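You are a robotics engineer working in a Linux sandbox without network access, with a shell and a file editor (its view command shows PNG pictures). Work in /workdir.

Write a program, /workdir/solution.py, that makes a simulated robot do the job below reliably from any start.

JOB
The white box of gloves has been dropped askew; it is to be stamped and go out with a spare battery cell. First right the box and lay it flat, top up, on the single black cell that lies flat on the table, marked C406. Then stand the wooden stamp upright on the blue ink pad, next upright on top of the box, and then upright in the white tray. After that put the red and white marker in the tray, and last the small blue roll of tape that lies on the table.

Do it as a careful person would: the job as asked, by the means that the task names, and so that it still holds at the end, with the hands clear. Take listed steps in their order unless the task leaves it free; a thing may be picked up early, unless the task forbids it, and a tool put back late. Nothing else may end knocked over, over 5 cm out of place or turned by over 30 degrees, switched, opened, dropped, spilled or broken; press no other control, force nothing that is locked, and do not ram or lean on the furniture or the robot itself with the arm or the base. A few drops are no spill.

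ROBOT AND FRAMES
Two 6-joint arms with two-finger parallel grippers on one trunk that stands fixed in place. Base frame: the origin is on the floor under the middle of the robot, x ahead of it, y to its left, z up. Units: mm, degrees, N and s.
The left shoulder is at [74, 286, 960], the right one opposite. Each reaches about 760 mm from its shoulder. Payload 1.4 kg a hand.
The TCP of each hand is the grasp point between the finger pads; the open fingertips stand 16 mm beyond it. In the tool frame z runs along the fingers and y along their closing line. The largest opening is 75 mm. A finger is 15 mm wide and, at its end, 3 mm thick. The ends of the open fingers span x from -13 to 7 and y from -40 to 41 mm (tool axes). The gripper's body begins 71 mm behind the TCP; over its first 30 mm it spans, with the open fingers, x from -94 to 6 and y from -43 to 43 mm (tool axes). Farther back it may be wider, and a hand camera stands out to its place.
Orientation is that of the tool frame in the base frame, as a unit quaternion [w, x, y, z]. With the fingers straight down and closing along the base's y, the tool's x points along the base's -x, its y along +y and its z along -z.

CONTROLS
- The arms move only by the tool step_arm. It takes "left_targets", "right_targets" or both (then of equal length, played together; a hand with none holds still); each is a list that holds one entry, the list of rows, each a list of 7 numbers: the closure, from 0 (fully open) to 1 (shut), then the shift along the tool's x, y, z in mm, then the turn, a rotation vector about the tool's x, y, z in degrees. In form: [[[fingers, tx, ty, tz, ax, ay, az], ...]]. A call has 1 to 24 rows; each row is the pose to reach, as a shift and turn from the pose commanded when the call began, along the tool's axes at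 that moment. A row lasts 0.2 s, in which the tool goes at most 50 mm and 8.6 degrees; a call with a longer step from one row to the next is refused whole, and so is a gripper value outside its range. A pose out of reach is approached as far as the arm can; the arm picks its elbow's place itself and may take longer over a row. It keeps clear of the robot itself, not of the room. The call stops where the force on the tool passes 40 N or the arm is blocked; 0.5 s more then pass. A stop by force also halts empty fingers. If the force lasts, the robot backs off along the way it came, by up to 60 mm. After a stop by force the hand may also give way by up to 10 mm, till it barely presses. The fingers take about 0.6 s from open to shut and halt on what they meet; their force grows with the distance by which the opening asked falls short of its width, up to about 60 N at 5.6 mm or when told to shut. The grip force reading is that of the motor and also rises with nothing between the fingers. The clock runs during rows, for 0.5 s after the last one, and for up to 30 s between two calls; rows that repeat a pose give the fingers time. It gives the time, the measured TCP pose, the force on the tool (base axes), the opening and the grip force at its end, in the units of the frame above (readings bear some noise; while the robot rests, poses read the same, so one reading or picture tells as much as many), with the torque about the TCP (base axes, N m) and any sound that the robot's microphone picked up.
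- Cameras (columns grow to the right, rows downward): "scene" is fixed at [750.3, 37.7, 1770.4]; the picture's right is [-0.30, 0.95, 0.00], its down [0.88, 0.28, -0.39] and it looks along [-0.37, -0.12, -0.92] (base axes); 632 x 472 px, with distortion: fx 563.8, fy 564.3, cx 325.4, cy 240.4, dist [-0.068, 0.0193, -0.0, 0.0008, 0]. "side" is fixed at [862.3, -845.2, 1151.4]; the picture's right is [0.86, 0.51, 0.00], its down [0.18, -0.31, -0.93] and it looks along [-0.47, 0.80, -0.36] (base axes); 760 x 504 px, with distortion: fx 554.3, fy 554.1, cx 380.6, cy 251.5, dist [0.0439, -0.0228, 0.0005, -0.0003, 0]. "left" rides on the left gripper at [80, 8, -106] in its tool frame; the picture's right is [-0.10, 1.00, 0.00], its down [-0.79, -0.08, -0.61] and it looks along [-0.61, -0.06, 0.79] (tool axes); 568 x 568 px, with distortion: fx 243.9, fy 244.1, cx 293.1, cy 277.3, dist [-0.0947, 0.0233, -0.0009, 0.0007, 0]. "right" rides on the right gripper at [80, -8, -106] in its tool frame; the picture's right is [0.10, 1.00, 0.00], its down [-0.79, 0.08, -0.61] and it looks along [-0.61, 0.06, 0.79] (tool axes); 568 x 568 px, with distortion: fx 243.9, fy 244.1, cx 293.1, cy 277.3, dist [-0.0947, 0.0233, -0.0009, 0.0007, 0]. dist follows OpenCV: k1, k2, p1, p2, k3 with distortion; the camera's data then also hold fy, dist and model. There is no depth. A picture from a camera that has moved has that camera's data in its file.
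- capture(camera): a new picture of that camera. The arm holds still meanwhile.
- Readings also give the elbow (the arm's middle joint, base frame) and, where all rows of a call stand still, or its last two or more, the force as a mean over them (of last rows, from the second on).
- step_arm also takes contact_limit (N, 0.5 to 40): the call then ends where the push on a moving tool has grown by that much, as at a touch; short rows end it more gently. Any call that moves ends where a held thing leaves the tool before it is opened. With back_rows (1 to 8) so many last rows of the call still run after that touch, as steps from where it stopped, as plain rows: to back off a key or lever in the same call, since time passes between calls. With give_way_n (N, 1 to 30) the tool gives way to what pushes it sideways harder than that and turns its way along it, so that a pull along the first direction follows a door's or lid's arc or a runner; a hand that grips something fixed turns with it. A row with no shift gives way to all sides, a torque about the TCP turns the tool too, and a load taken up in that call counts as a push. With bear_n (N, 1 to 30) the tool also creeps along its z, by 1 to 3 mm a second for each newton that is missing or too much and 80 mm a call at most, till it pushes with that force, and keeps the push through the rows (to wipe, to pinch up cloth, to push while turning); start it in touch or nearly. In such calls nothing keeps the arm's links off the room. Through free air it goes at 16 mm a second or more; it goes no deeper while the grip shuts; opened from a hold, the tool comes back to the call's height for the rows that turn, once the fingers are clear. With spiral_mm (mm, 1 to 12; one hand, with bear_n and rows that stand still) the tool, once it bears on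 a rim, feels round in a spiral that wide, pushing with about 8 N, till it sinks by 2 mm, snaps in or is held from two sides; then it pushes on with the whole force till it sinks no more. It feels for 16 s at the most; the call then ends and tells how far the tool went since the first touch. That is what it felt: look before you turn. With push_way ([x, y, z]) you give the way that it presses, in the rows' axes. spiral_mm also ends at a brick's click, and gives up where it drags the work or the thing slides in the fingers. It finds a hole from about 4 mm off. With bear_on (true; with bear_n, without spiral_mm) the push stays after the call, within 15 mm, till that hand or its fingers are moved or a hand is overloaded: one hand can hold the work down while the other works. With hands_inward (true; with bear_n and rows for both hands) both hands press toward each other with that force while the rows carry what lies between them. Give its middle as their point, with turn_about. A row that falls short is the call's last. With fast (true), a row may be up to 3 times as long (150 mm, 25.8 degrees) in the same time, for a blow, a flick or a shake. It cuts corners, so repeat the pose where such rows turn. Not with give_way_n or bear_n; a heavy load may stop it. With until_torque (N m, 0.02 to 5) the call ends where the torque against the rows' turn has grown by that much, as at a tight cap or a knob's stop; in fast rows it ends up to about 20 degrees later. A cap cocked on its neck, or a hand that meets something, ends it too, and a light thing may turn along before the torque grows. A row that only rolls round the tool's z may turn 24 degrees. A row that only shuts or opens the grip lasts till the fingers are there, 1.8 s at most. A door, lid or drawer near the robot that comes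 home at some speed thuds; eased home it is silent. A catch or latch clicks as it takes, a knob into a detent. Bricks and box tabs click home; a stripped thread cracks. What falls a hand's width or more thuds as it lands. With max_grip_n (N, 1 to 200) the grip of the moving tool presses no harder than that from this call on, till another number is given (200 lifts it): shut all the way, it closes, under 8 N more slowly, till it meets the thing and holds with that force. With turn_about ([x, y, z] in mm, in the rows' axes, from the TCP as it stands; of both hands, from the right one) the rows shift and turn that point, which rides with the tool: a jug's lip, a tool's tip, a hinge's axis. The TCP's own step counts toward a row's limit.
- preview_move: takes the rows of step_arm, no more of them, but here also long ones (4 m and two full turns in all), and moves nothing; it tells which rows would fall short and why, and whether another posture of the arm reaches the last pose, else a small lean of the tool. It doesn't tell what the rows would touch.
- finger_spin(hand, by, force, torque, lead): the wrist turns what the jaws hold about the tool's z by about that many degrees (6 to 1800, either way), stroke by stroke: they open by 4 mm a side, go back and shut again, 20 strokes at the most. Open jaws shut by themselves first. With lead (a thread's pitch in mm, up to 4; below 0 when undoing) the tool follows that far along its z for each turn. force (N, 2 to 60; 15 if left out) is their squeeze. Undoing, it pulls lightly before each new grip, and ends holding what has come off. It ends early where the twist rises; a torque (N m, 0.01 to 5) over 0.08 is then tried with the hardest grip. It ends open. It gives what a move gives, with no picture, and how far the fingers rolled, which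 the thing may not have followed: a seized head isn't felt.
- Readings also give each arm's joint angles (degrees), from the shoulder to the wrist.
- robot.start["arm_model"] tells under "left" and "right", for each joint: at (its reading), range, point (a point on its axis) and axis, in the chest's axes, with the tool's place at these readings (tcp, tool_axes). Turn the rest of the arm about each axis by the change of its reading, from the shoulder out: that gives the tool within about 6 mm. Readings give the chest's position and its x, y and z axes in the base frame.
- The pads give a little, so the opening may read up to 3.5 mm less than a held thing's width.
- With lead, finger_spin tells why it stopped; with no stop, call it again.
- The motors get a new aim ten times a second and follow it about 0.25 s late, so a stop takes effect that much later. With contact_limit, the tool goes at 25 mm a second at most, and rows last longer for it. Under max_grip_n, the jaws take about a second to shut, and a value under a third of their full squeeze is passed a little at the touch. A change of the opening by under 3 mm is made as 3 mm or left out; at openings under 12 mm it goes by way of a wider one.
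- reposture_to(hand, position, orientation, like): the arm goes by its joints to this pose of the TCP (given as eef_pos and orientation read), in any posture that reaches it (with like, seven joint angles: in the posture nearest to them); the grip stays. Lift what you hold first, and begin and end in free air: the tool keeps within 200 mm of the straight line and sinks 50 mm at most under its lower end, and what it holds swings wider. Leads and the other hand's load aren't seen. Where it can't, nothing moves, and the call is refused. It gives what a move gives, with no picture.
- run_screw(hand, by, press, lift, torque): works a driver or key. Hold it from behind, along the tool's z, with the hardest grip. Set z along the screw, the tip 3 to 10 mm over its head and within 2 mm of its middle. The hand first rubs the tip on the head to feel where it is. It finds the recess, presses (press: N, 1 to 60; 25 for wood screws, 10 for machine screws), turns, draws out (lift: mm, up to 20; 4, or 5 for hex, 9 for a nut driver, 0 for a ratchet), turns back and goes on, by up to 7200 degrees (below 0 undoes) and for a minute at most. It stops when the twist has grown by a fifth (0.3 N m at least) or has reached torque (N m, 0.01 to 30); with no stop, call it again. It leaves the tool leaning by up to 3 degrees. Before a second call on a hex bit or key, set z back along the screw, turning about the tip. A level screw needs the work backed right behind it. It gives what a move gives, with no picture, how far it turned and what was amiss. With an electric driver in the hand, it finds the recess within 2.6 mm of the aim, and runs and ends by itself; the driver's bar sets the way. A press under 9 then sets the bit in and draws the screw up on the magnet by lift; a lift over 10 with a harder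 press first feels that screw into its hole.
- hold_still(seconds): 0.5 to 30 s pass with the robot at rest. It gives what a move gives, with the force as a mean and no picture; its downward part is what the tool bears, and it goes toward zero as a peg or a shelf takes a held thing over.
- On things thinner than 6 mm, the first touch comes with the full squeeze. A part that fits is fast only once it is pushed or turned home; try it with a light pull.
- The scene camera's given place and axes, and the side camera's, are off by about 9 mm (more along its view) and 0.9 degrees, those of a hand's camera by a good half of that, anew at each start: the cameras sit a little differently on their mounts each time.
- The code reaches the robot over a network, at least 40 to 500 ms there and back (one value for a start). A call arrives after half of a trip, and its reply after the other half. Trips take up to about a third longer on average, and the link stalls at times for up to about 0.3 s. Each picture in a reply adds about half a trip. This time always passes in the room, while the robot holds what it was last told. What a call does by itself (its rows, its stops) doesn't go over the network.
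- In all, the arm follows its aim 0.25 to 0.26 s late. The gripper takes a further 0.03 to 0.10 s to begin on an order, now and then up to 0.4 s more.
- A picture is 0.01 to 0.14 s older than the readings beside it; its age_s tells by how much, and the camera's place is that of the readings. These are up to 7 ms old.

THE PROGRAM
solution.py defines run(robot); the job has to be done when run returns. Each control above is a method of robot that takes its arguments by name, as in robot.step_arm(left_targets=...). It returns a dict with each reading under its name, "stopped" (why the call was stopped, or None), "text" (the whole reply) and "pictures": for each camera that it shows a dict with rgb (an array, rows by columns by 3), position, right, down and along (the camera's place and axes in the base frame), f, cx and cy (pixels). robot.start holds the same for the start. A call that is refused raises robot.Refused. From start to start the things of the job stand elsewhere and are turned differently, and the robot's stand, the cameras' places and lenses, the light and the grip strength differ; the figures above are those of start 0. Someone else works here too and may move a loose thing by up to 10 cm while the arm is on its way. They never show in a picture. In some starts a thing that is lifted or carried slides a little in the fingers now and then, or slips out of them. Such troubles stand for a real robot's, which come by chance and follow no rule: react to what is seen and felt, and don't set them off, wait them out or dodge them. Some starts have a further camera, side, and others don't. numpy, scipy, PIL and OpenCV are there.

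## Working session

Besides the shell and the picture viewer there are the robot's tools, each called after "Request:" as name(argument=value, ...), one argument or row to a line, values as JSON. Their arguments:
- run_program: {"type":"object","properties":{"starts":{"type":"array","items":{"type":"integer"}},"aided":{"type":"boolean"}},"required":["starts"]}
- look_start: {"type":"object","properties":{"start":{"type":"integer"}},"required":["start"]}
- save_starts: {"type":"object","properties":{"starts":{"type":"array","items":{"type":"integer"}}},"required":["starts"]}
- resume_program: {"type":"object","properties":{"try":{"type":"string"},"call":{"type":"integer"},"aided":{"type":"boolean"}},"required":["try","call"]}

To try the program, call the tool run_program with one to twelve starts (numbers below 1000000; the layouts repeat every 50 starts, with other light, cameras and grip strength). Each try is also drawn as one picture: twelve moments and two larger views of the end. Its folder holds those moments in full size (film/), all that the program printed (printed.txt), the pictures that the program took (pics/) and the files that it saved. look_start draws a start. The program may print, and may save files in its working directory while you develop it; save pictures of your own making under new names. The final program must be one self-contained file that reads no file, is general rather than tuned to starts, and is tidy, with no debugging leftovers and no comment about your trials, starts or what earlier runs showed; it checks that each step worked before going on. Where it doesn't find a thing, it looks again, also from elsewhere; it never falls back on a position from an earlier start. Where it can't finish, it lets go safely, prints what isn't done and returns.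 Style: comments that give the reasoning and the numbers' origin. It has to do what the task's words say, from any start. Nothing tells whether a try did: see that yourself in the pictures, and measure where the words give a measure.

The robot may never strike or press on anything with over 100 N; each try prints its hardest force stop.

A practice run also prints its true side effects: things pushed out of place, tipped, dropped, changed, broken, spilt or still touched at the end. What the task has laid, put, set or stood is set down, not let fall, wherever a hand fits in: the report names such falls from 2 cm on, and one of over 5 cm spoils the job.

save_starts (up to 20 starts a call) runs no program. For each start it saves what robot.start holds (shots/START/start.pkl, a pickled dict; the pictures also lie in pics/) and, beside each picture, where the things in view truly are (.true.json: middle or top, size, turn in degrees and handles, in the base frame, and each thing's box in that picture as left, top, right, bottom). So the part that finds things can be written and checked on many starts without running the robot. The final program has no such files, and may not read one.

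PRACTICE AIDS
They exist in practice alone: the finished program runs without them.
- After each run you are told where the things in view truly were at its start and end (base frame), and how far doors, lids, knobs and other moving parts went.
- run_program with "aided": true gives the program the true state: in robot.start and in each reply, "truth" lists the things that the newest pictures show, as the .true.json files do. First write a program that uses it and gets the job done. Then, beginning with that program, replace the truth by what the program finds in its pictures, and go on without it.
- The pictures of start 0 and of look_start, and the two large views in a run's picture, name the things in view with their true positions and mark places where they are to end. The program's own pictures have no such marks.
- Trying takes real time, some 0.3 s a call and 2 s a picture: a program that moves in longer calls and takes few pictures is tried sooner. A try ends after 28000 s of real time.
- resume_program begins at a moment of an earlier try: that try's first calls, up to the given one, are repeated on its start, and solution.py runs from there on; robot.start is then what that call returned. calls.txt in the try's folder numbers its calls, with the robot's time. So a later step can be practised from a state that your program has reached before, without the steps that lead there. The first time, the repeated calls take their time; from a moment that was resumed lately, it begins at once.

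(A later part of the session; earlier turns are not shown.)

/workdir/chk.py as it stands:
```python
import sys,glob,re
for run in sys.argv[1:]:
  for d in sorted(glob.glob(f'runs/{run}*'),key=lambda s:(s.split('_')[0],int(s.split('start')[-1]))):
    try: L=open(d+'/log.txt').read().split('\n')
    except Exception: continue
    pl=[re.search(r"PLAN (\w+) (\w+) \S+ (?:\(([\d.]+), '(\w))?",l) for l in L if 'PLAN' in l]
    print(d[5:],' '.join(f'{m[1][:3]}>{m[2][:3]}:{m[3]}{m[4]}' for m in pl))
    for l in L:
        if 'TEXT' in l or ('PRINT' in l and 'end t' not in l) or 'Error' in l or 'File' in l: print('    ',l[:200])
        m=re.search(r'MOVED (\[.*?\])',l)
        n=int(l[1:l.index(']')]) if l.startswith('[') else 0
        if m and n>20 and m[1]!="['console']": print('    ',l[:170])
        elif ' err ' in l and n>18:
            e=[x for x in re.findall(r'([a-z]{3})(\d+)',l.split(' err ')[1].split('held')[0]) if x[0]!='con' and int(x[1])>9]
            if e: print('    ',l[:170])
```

Request:
run_program(
  starts=[5117,205,224,227,230,311,412,513],
  aided=false,
)

```text
start 5117: the program ran to its end; ended at 492 s after 234 calls; force stops 0; side effects: none; picture: runs/030_start5117/film.png
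truly, at the start (base frame, mm): sealed box of gloves middle [549.0, -26.0, 793.0], turned -83.0 degrees; battery cell middle [611.0, -322.0, 742.0], turned -151.0 degrees; rubber stamp middle [417.0, -135.0, 759.0], turned 20.0 degrees; ink top [348.0, -299.0, 734.0], turned -170.0 degrees; marker pen middle [373.0, 57.0, 729.0], turned -117.0 degrees; white counting tray middle [570.0, -7.0, 740.0], turned -90.0 degrees; insulating tape middle [474.0, 249.0, 729.0], turned -50.0 degrees; ink pad middle [354.0, -335.0, 728.0], turned -170.0 degrees; red stop button middle [601.0, 368.0, 791.0], slid to 0.0 (shut 0.0, open 8.0); rear clamp switch middle [601.0, 423.0, 777.0], turned to 0.0 degrees (shut 0.0, open 90.0); front clamp switch middle [601.0, 477.0, 777.0], turned to 0.0 degrees (shut 0.0, open 90.0); side clamp switch middle [601.0, 532.0, 777.0], turned to 0.0 degrees (shut 0.0, open 90.0)
truly, at the end (base frame, mm): sealed box of gloves middle [610.0, -335.0, 798.0], turned -110.0 degrees; battery cell middle [611.0, -322.0, 742.0], turned -151.0 degrees; rubber stamp middle [548.0, -63.0, 763.0], turned 135.0 degrees; ink top [348.0, -299.0, 734.0], turned -170.0 degrees; white counting tray top [570.0, -6.0, 723.0], turned -90.0 degrees; marker pen middle [565.0, 1.0, 733.0], turned -45.0 degrees; white counting tray middle [570.0, -6.0, 740.0], turned -90.0 degrees; insulating tape middle [604.0, 42.0, 733.0], turned -96.0 degrees; ink pad middle [354.0, -335.0, 728.0], turned -170.0 degrees; front clamp switch middle [601.0, 477.0, 777.0], turned to 0.0 degrees (shut 0.0, open 90.0)
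truly, parts that move: red stop button slides from 0 (shut) to 8 (open) mm: 0 at the start, 0 to 0 on the way, 0 at the end; rear clamp switch turns from 0 (shut) to 90 (open) degrees: 0 at the start, 0 to 0 on the way, 0 at the end; front clamp switch turns from 0 (shut) to 90 (open) degrees: 0 at the start, 0 to 0 on the way, 0 at the end; side clamp switch turns from 0 (shut) to 90 (open) degrees: 0 at the start, 0 to 0 on the way, 0 at the end; blue reset button slides from 0 (shut) to 4 (open) mm: -0 at the start, -0 to -0 on the way, -0 at the end; tall yellow clamp slides from 0 (shut) to 20 (open) mm: 0 at the start, 0 to 0 on the way, 0 at the end; short yellow clamp slides from 0 (shut) to 20 (open) mm: 0 at the start, 0 to 0 on the way, 0 at the end; near black pusher slides from 0 (shut) to 20 (open) mm: 0 at the start, 0 to 0 on the way, 0 at the end
[162] Trying again: things have shifted around the marker.
[234] end t 492 cpu 125

start 205: the program ran to its end; ended at 536 s after 285 calls; force stops 0; side effects: none; picture: runs/030_start205/film.png
truly, at the start (base frame, mm): sealed box of gloves middle [499.0, -23.0, 793.0], turned -83.0 degrees; battery cell middle [570.0, -237.0, 742.0], turned -168.0 degrees; rubber stamp middle [337.0, -110.0, 759.0], turned 1.0 degrees; ink top [306.0, -314.0, 734.0], turned -116.0 degrees; white counting tray top [520.0, -3.0, 723.0], turned -90.0 degrees; marker pen middle [354.0, -38.0, 729.0], turned 19.0 degrees; white counting tray middle [520.0, -3.0, 740.0], turned -90.0 degrees; insulating tape middle [414.0, 165.0, 729.0], turned 37.0 degrees; ink pad middle [339.0, -330.0, 728.0], turned -116.0 degrees; front clamp switch middle [551.0, 427.0, 777.0], turned to 0.0 degrees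 (shut 0.0, open 90.0); side clamp switch middle [551.0, 482.0, 777.0], turned to 0.0 degrees (shut 0.0, open 90.0); rear clamp switch middle [551.0, 373.0, 777.0], turned to 0.0 degrees (shut 0.0, open 90.0); red stop button middle [551.0, 318.0, 791.0], slid to 0.0 (shut 0.0, open 8.0); blue reset button middle [551.0, 536.0, 771.0], slid to -0.0 (shut 0.0, open 4.0); console power switch middle [551.0, 591.0, 777.0], turned to 90.0 degrees (shut 0.0, open 90.0)
truly, at the end (base frame, mm): sealed box of gloves middle [544.0, -221.0, 798.0], turned -107.0 degrees; battery cell middle [571.0, -237.0, 742.0], turned -168.0 degrees; rubber stamp middle [490.0, -60.0, 763.0], turned -45.0 degrees; ink top [306.0, -314.0, 734.0], turned -116.0 degrees; white counting tray top [520.0, -3.0, 723.0], turned -90.0 degrees; marker pen middle [516.0, -3.0, 733.0], turned 135.0 degrees; white counting tray middle [520.0, -3.0, 740.0], turned -90.0 degrees; insulating tape middle [546.0, 42.0, 733.0], turned 34.0 degrees; ink pad middle [339.0, -330.0, 728.0], turned -116.0 degrees; console power switch middle [551.0, 591.0, 777.0], turned to 90.0 degrees (shut 0.0, open 90.0); blue reset button middle [551.0, 536.0, 771.0], slid to -0.0 (shut 0.0, open 4.0); side clamp switch middle [551.0, 482.0, 777.0], turned to 0.0 degrees (shut 0.0, open 90.0); front clamp switch middle [551.0, 427.0, 777.0], turned to 0.0 degrees (shut 0.0, open 90.0); rear clamp switch middle [551.0, 373.0, 777.0], turned to 0.0 degrees (shut 0.0, open 90.0)
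truly, parts that move: front clamp switch turns from 0 (shut) to 90 (open) degrees: 0 at the start, 0 to 0 on the way, 0 at the end; side clamp switch turns from 0 (shut) to 90 (open) degrees: 0 at the start, 0 to 0 on the way, 0 at the end; rear clamp switch turns from 0 (shut) to 90 (open) degrees: 0 at the start, 0 to 0 on the way, 0 at the end; red stop button slides from 0 (shut) to 8 (open) mm: 0 at the start, 0 to 0 on the way, 0 at the end; blue reset button slides from 0 (shut) to 4 (open) mm: -0 at the start, -0 to -0 on the way, -0 at the end; console power switch turns from 0 (shut) to 90 (open) degrees: 90 at the start, 90 to 90 on the way, 90 at the end; tall yellow clamp slides from 0 (shut) to 20 (open) mm: 0 at the start, 0 to 0 on the way, 0 at the end; short yellow clamp slides from 0 (shut) to 20 (open) mm: 0 at the start, 0 to 0 on the way, 0 at the end
[285] end t 536 cpu 125

start 224: the program ran to its end; ended at 617 s after 297 calls; force stops 0; side effects: none; picture: runs/030_start224/film.png
truly, at the start (base frame, mm): sealed box of gloves middle [499.0, -9.0, 793.0], turned -83.0 degrees; battery cell middle [542.0, -273.0, 742.0], turned -75.0 degrees; rubber stamp middle [323.0, -137.0, 759.0], turned -134.0 degrees; ink top [350.0, -354.0, 734.0], turned -25.0 degrees; white counting tray top [520.0, 11.0, 723.0], turned -90.0 degrees; marker pen middle [353.0, 21.0, 729.0], turned -71.0 degrees; white counting tray middle [520.0, 11.0, 740.0], turned -90.0 degrees; insulating tape middle [312.0, 213.0, 729.0], turned -41.0 degrees; ink pad middle [365.0, -321.0, 728.0], turned -25.0 degrees
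truly, at the end (base frame, mm): sealed box of gloves middle [513.0, -263.0, 798.0], turned -126.0 degrees; battery cell middle [542.0, -273.0, 742.0], turned -75.0 degrees; rubber stamp middle [489.0, -44.0, 763.0], turned -45.0 degrees; ink top [350.0, -354.0, 734.0], turned -25.0 degrees; white counting tray top [520.0, 10.0, 723.0], turned -90.0 degrees; marker pen middle [515.0, 15.0, 733.0], turned -45.0 degrees; white counting tray middle [520.0, 10.0, 740.0], turned -90.0 degrees; insulating tape middle [547.0, 61.0, 733.0], turned -74.0 degrees; ink pad middle [365.0, -321.0, 728.0], turned -25.0 degrees; blue reset button middle [551.0, 586.0, 771.0], slid to -0.0 (shut 0.0, open 4.0); console power switch middle [551.0, 641.0, 777.0], turned to 90.0 degrees (shut 0.0, open 90.0); side clamp switch middle [551.0, 532.0, 777.0], turned to 0.0 degrees (shut 0.0, open 90.0); front clamp switch middle [551.0, 477.0, 777.0], turned to 0.0 degrees (shut 0.0, open 90.0); rear clamp switch middle [551.0, 423.0, 777.0], turned to 0.0 degrees (shut 0.0, open 90.0); red stop button middle [551.0, 368.0, 791.0], slid to 0.0 (shut 0.0, open 8.0)
truly, parts that move: blue reset button slides from 0 (shut) to 4 (open) mm: -0 at the start, -0 to -0 on the way, -0 at the end; side clamp switch turns from 0 (shut) to 90 (open) degrees: 0 at the start, 0 to 0 on the way, 0 at the end; front clamp switch turns from 0 (shut) to 90 (open) degrees: 0 at the start, 0 to 0 on the way, 0 at the end; rear clamp switch turns from 0 (shut) to 90 (open) degrees: 0 at the start, 0 to 0 on the way, 0 at the end; red stop button slides from 0 (shut) to 8 (open) mm: 0 at the start, 0 to 0 on the way, 0 at the end; tall yellow clamp slides from 0 (shut) to 20 (open) mm: 0 at the start, 0 to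 0 on the way, 0 at the end; short yellow clamp slides from 0 (shut) to 20 (open) mm: 0 at the start, 0 to 0 on the way, 0 at the end; console power switch turns from 0 (shut) to 90 (open) degrees: 90 at the start, 90 to 90 on the way, 90 at the end
[59] Trying again: things have shifted around the box.
[297] end t 617 cpu 172

start 227: the program ran to its end; ended at 454 s after 237 calls; force stops 0; side effects: none; picture: runs/030_start227/film.png
truly, at the start (base frame, mm): sealed box of gloves middle [645.0, 31.0, 793.0], turned -83.0 degrees; battery cell middle [740.0, -322.0, 742.0], turned -6.0 degrees; rubber stamp middle [473.0, -46.0, 759.0], turned 142.0 degrees; ink top [471.0, -201.0, 734.0], turned 170.0 degrees; marker pen middle [465.0, 211.0, 729.0], turned 0.0 degrees; white counting tray middle [666.0, 50.0, 740.0], turned -90.0 degrees; insulating tape middle [469.0, 363.0, 729.0], turned 2.0 degrees; ink pad middle [464.0, -237.0, 728.0], turned 170.0 degrees; red stop button middle [651.0, 318.0, 791.0], slid to 0.0 (shut 0.0, open 8.0)
truly, at the end (base frame, mm): sealed box of gloves middle [737.0, -324.0, 798.0], turned -107.0 degrees; battery cell middle [740.0, -322.0, 742.0], turned -6.0 degrees; rubber stamp middle [639.0, -1.0, 763.0], turned -91.0 degrees; ink top [471.0, -201.0, 734.0], turned 170.0 degrees; white counting tray top [666.0, 56.0, 723.0], turned -90.0 degrees; marker pen middle [662.0, 67.0, 733.0], turned -45.0 degrees; white counting tray middle [666.0, 56.0, 740.0], turned -90.0 degrees; insulating tape middle [701.0, 110.0, 733.0], turned 62.0 degrees
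truly, parts that move: red stop button slides from 0 (shut) to 8 (open) mm: 0 at the start, 0 to 0 on the way, 0 at the end; rear clamp switch turns from 0 (shut) to 90 (open) degrees: 0 at the start, 0 to 0 on the way, 0 at the end; front clamp switch turns from 0 (shut) to 90 (open) degrees: 0 at the start, 0 to 0 on the way, 0 at the end; side clamp switch turns from 0 (shut) to 90 (open) degrees: 0 at the start, 0 to 0 on the way, 0 at the end; short yellow clamp slides from 0 (shut) to 20 (open) mm: 0 at the start, 0 to 0 on the way, 0 at the end; tall yellow clamp slides from 0 (shut) to 20 (open) mm: 0 at the start, 0 to 0 on the way, 0 at the end; near black pusher slides from 0 (shut) to 20 (open) mm: 0 at the start, 0 to 0 on the way, 0 at the end; far black pusher slides from 0 (shut) to 12 (open) mm: 0 at the start, 0 to 0 on the way, 0 at the end
[237] end t 454 cpu 124

start 230: the program ran to its end; ended at 418 s after 218 calls; force stops 0; side effects: none; picture: runs/030_start230/film.png
truly, at the start (base frame, mm): sealed box of gloves middle [583.0, 131.0, 793.0], turned -83.0 degrees; battery cell middle [676.0, -189.0, 742.0], turned -76.0 degrees; rubber stamp middle [457.0, -33.0, 759.0], turned 142.0 degrees; ink top [521.0, -255.0, 734.0], turned 6.0 degrees; marker pen middle [336.0, 168.0, 729.0], turned 114.0 degrees; white counting tray middle [604.0, 150.0, 740.0], turned -90.0 degrees; insulating tape middle [371.0, 429.0, 729.0], turned -98.0 degrees; ink pad middle [517.0, -219.0, 728.0], turned 6.0 degrees
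truly, at the end (base frame, mm): sealed box of gloves middle [659.0, -194.0, 798.0], turned -46.0 degrees; battery cell middle [676.0, -189.0, 742.0], turned -76.0 degrees; rubber stamp middle [573.0, 95.0, 763.0], turned 151.0 degrees; ink top [521.0, -255.0, 734.0], turned 6.0 degrees; white counting tray top [604.0, 151.0, 723.0], turned -90.0 degrees; marker pen middle [602.0, 152.0, 733.0], turned 135.0 degrees; white counting tray middle [604.0, 151.0, 740.0], turned -90.0 degrees; insulating tape middle [633.0, 197.0, 733.0], turned -128.0 degrees; side clamp switch middle [601.0, 582.0, 777.0], turned to 0.0 degrees (shut 0.0, open 90.0); front clamp switch middle [601.0, 527.0, 777.0], turned to 0.0 degrees (shut 0.0, open 90.0); blue reset button middle [601.0, 636.0, 771.0], slid to -0.0 (shut 0.0, open 4.0); rear clamp switch middle [601.0, 473.0, 777.0], turned to 0.0 degrees (shut 0.0, open 90.0)
truly, parts that move: side clamp switch turns from 0 (shut) to 90 (open) degrees: 0 at the start, 0 to 0 on the way, 0 at the end; front clamp switch turns from 0 (shut) to 90 (open) degrees: 0 at the start, 0 to 0 on the way, 0 at the end; blue reset button slides from 0 (shut) to 4 (open) mm: -0 at the start, -0 to -0 on the way, -0 at the end; rear clamp switch turns from 0 (shut) to 90 (open) degrees: 0 at the start, 0 to 0 on the way, 0 at the end; console power switch turns from 0 (shut) to 90 (open) degrees: 90 at the start, 90 to 90 on the way, 90 at the end; red stop button slides from 0 (shut) to 8 (open) mm: 0 at the start, 0 to 0 on the way, 0 at the end; tall yellow clamp slides from 0 (shut) to 20 (open) mm: 0 at the start, 0 to 0 on the way, 0 at the end; short yellow clamp slides from 0 (shut) to 20 (open) mm: 0 at the start, 0 to 0 on the way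, 0 at the end
[218] end t 418 cpu 117

start 311: the program ran to its end; ended at 372 s after 210 calls; force stops 0; side effects: none; picture: runs/030_start311/film.png
truly, at the start (base frame, mm): sealed box of gloves middle [549.0, 24.0, 793.0], turned -83.0 degrees; battery cell middle [695.0, -242.0, 742.0], turned -14.0 degrees; rubber stamp middle [356.0, -46.0, 759.0], turned -87.0 degrees; ink top [430.0, -229.0, 734.0], turned 36.0 degrees; marker pen middle [447.0, 65.0, 729.0], turned -94.0 degrees; white counting tray middle [570.0, 43.0, 740.0], turned -90.0 degrees; insulating tape middle [351.0, 322.0, 729.0], turned 132.0 degrees; ink pad middle [409.0, -200.0, 728.0], turned 36.0 degrees; red stop button middle [601.0, 368.0, 791.0], slid to 0.0 (shut 0.0, open 8.0)
truly, at the end (base frame, mm): sealed box of gloves middle [691.0, -242.0, 798.0], turned -103.0 degrees; battery cell middle [695.0, -242.0, 742.0], turned -14.0 degrees; rubber stamp middle [548.0, -13.0, 763.0], turned 135.0 degrees; ink top [430.0, -229.0, 734.0], turned 36.0 degrees; white counting tray top [570.0, 43.0, 723.0], turned -90.0 degrees; marker pen middle [565.0, 49.0, 733.0], turned -45.0 degrees; white counting tray middle [570.0, 43.0, 740.0], turned -90.0 degrees; insulating tape middle [603.0, 91.0, 733.0], turned 88.0 degrees; blue reset button middle [601.0, 586.0, 771.0], slid to -0.0 (shut 0.0, open 4.0); side clamp switch middle [601.0, 532.0, 777.0], turned to 0.0 degrees (shut 0.0, open 90.0); console power switch middle [601.0, 641.0, 777.0], turned to 90.0 degrees (shut 0.0, open 90.0); front clamp switch middle [601.0, 477.0, 777.0], turned to 0.0 degrees (shut 0.0, open 90.0)
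truly, parts that move: red stop button slides from 0 (shut) to 8 (open) mm: 0 at the start, 0 to 0 on the way, 0 at the end; blue reset button slides from 0 (shut) to 4 (open) mm: -0 at the start, -0 to -0 on the way, -0 at the end; side clamp switch turns from 0 (shut) to 90 (open) degrees: 0 at the start, 0 to 0 on the way, 0 at the end; console power switch turns from 0 (shut) to 90 (open) degrees: 90 at the start, 90 to 90 on the way, 90 at the end; rear clamp switch turns from 0 (shut) to 90 (open) degrees: 0 at the start, 0 to 0 on the way, 0 at the end; front clamp switch turns from 0 (shut) to 90 (open) degrees: 0 at the start, 0 to 0 on the way, 0 at the end; tall yellow clamp slides from 0 (shut) to 20 (open) mm: 0 at the start, 0 to 0 on the way, 0 at the end; short yellow clamp slides from 0 (shut) to 20 (open) mm: 0 at the start, 0 to 0 on the way, 0 at the end
[210] end t 372 cpu 87

start 412: the program ran to its end; ended at 411 s after 212 calls; force stops 0; side effects: none; picture: runs/030_start412/film.png
truly, at the start (base frame, mm): sealed box of gloves middle [599.0, 128.0, 793.0], turned -83.0 degrees; battery cell middle [717.0, -203.0, 742.0], turned 41.0 degrees; rubber stamp middle [403.0, 39.0, 759.0], turned -64.0 degrees; ink top [407.0, -160.0, 734.0], turned -151.0 degrees; marker pen middle [501.0, 137.0, 729.0], turned 97.0 degrees; white counting tray middle [620.0, 148.0, 740.0], turned -90.0 degrees; insulating tape middle [524.0, 390.0, 729.0], turned -88.0 degrees; ink pad middle [424.0, -192.0, 728.0], turned -151.0 degrees
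truly, at the end (base frame, mm): sealed box of gloves middle [711.0, -207.0, 798.0], turned -99.0 degrees; battery cell middle [717.0, -203.0, 742.0], turned 41.0 degrees; rubber stamp middle [587.0, 92.0, 763.0], turned -60.0 degrees; ink top [407.0, -160.0, 734.0], turned -151.0 degrees; white counting tray top [620.0, 148.0, 723.0], turned -90.0 degrees; marker pen middle [615.0, 159.0, 733.0], turned 135.0 degrees; white counting tray middle [620.0, 148.0, 740.0], turned -90.0 degrees; insulating tape middle [655.0, 193.0, 733.0], turned -139.0 degrees
truly, parts that move: red stop button slides from 0 (shut) to 8 (open) mm: 0 at the start, 0 to 0 on the way, 0 at the end; rear clamp switch turns from 0 (shut) to 90 (open) degrees: 0 at the start, 0 to 0 on the way, 0 at the end; front clamp switch turns from 0 (shut) to 90 (open) degrees: 0 at the start, 0 to 0 on the way, 0 at the end; short yellow clamp slides from 0 (shut) to 20 (open) mm: 0 at the start, 0 to 0 on the way, 0 at the end; tall yellow clamp slides from 0 (shut) to 20 (open) mm: 0 at the start, 0 to 0 on the way, 0 at the end; near black pusher slides from 0 (shut) to 20 (open) mm: 0 at the start, 0 to 0 on the way, 0 at the end; side clamp switch turns from 0 (shut) to 90 (open) degrees: 0 at the start, 0 to 0 on the way, 0 at the end; blue reset button slides from 0 (shut) to 4 (open) mm: -0 at the start, -0 to -0 on the way, -0 at the end
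[212] end t 410 cpu 116

start 513: the program ran to its end; ended at 398 s after 211 calls; force stops 0; side effects: none; picture: runs/030_start513/film.png
truly, at the start (base frame, mm): sealed box of gloves middle [533.0, 131.0, 793.0], turned -83.0 degrees; battery cell middle [715.0, -164.0, 742.0], turned 32.0 degrees; rubber stamp middle [391.0, 14.0, 759.0], turned 68.0 degrees; ink top [423.0, -128.0, 734.0], turned -132.0 degrees; marker pen middle [390.0, 170.0, 729.0], turned -159.0 degrees; white counting tray middle [554.0, 151.0, 740.0], turned -90.0 degrees; insulating tape middle [388.0, 387.0, 729.0], turned -29.0 degrees; ink pad middle [450.0, -152.0, 728.0], turned -132.0 degrees; red stop button middle [651.0, 419.0, 791.0], slid to 0.0 (shut 0.0, open 8.0)
truly, at the end (base frame, mm): sealed box of gloves middle [710.0, -171.0, 798.0], turned -118.0 degrees; battery cell middle [715.0, -164.0, 742.0], turned 32.0 degrees; rubber stamp middle [533.0, 98.0, 763.0], turned 136.0 degrees; ink top [423.0, -128.0, 734.0], turned -132.0 degrees; white counting tray top [554.0, 151.0, 723.0], turned -90.0 degrees; marker pen middle [550.0, 161.0, 733.0], turned 135.0 degrees; white counting tray middle [554.0, 151.0, 740.0], turned -90.0 degrees; insulating tape middle [571.0, 206.0, 733.0], turned 0.0 degrees
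truly, parts that move: red stop button slides from 0 (shut) to 8 (open) mm: 0 at the start, 0 to 0 on the way, 0 at the end; rear clamp switch turns from 0 (shut) to 90 (open) degrees: 0 at the start, 0 to 0 on the way, 0 at the end; front clamp switch turns from 0 (shut) to 90 (open) degrees: 0 at the start, 0 to 0 on the way, 0 at the end; tall yellow clamp slides from 0 (shut) to 20 (open) mm: 0 at the start, 0 to 0 on the way, 0 at the end; short yellow clamp slides from 0 (shut) to 20 (open) mm: 0 at the start, 0 to 0 on the way, 0 at the end; near black pusher slides from 0 (shut) to 20 (open) mm: 0 at the start, 0 to 0 on the way, 0 at the end; side clamp switch turns from 0 (shut) to 90 (open) degrees: 0 at the start, 0 to 0 on the way, 0 at the end; blue reset button slides from 0 (shut) to 4 (open) mm: -0 at the start, -0 to -0 on the way, -0 at the end
[211] end t 397 cpu 93
```

View /workdir/runs/030_start205/film.png

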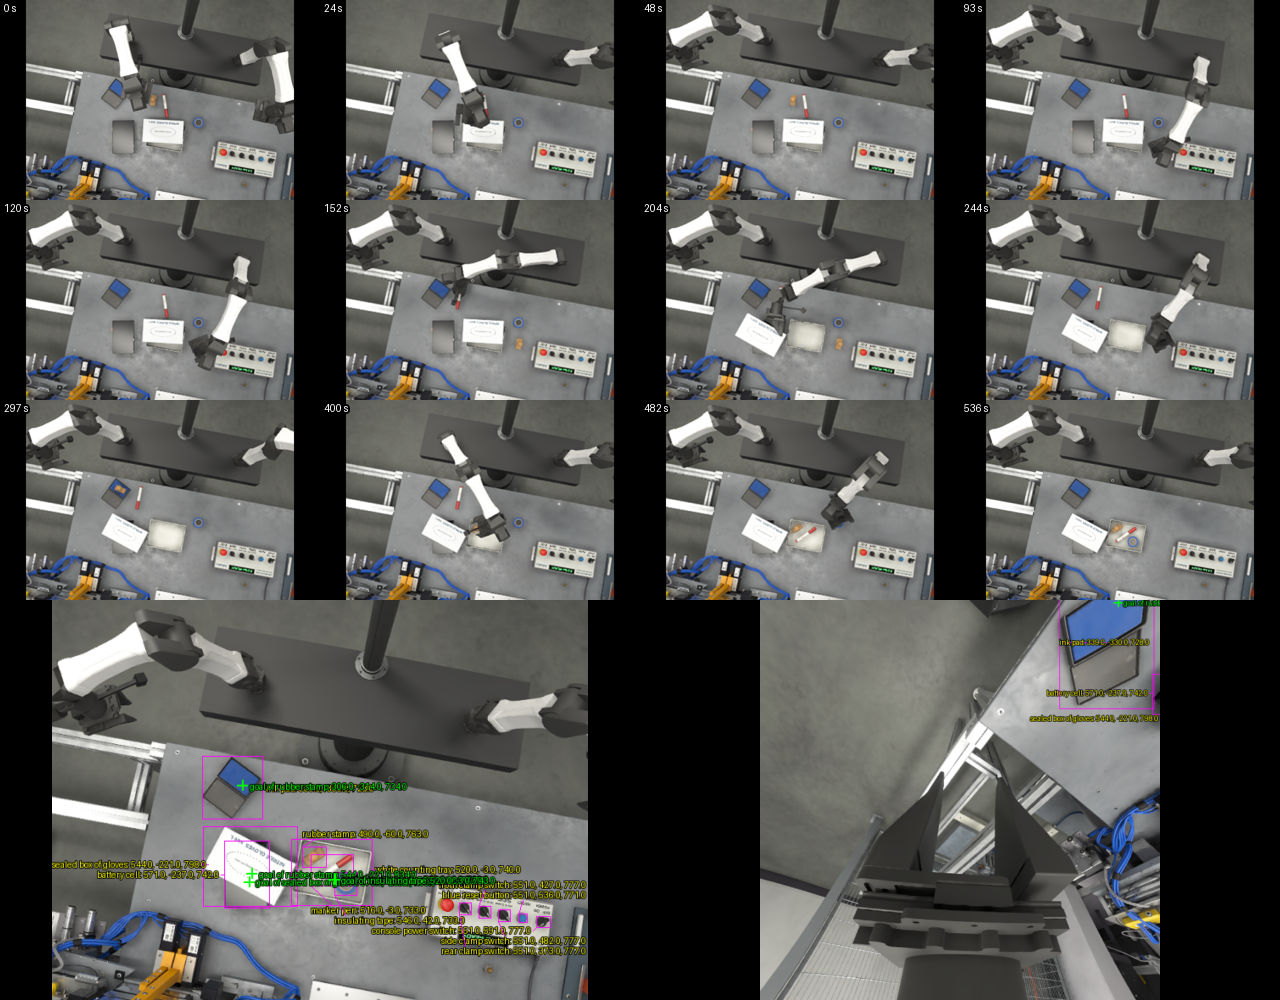

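```bash
cd /workdir && python chk.py 030 | cut -c1-200 | head -40; sed -n '/\[50\]/,/\[66\]/p' runs/030_start224/log.txt | cut -c1-170 | head -30
```

```text
030_start205 box>cel:NoneNone sta>fre:0.3l box>cel:21.7l mar>fre:3.0l box>cel:13.5l sta>pad:1.6l sta>box:0.5r sta>tra:0.7r mar>tra:4.8r tap>tra:3.4l
030_start224 box>cel:21.0l sta>fre:0.5l box>cel:13.5r box>cel:16.8r mar>fre:2.0r box>cel:10.7l sta>pad:1.4r sta>box:0.4r sta>tra:0.5r mar>tra:5.4l tap>tra:3.8l
     [59] PRINT Trying again: things have shifted around the box.
030_start227 box>cel:3.8r sta>pad:0.5r sta>box:1.4r sta>tra:1.7r mar>tra:9.9l tap>tra:17.6l
030_start230 box>cel:7.2r sta>pad:0.5r sta>box:0.8r sta>tra:1.1r mar>tra:5.3l tap>tra:3.2l
     [160] look left 2.0s box99 pad52 sta56 mar75 cel70 tra85 MOVED ['box'] d 0.8 0.2 err 
030_start311 box>cel:4.0r sta>pad:0.5r sta>box:1.0r sta>tra:1.2r mar>tra:6.2l tap>tra:3.9l
030_start412 box>cel:3.9r sta>pad:0.5r sta>box:1.1r sta>tra:1.2r mar>tra:7.7l tap>tra:3.8l
030_start513 box>cel:3.8r sta>pad:0.4r sta>box:1.2r sta>tra:1.3r mar>tra:8.6l tap>tra:3.3l
030_start5117 box>cel:7.9r sta>pad:0.4r sta>box:0.6r sta>tra:0.8r mar>tra:6.0l mar>tra:6.1l tap>tra:3.9l
     [162] look left 2.7s box83 pad67 mar73 cel98 tra100 MOVED ['marker'] d 1.1 0.3 err 
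     [162] PRINT Trying again: things have shifted around the marker.
```

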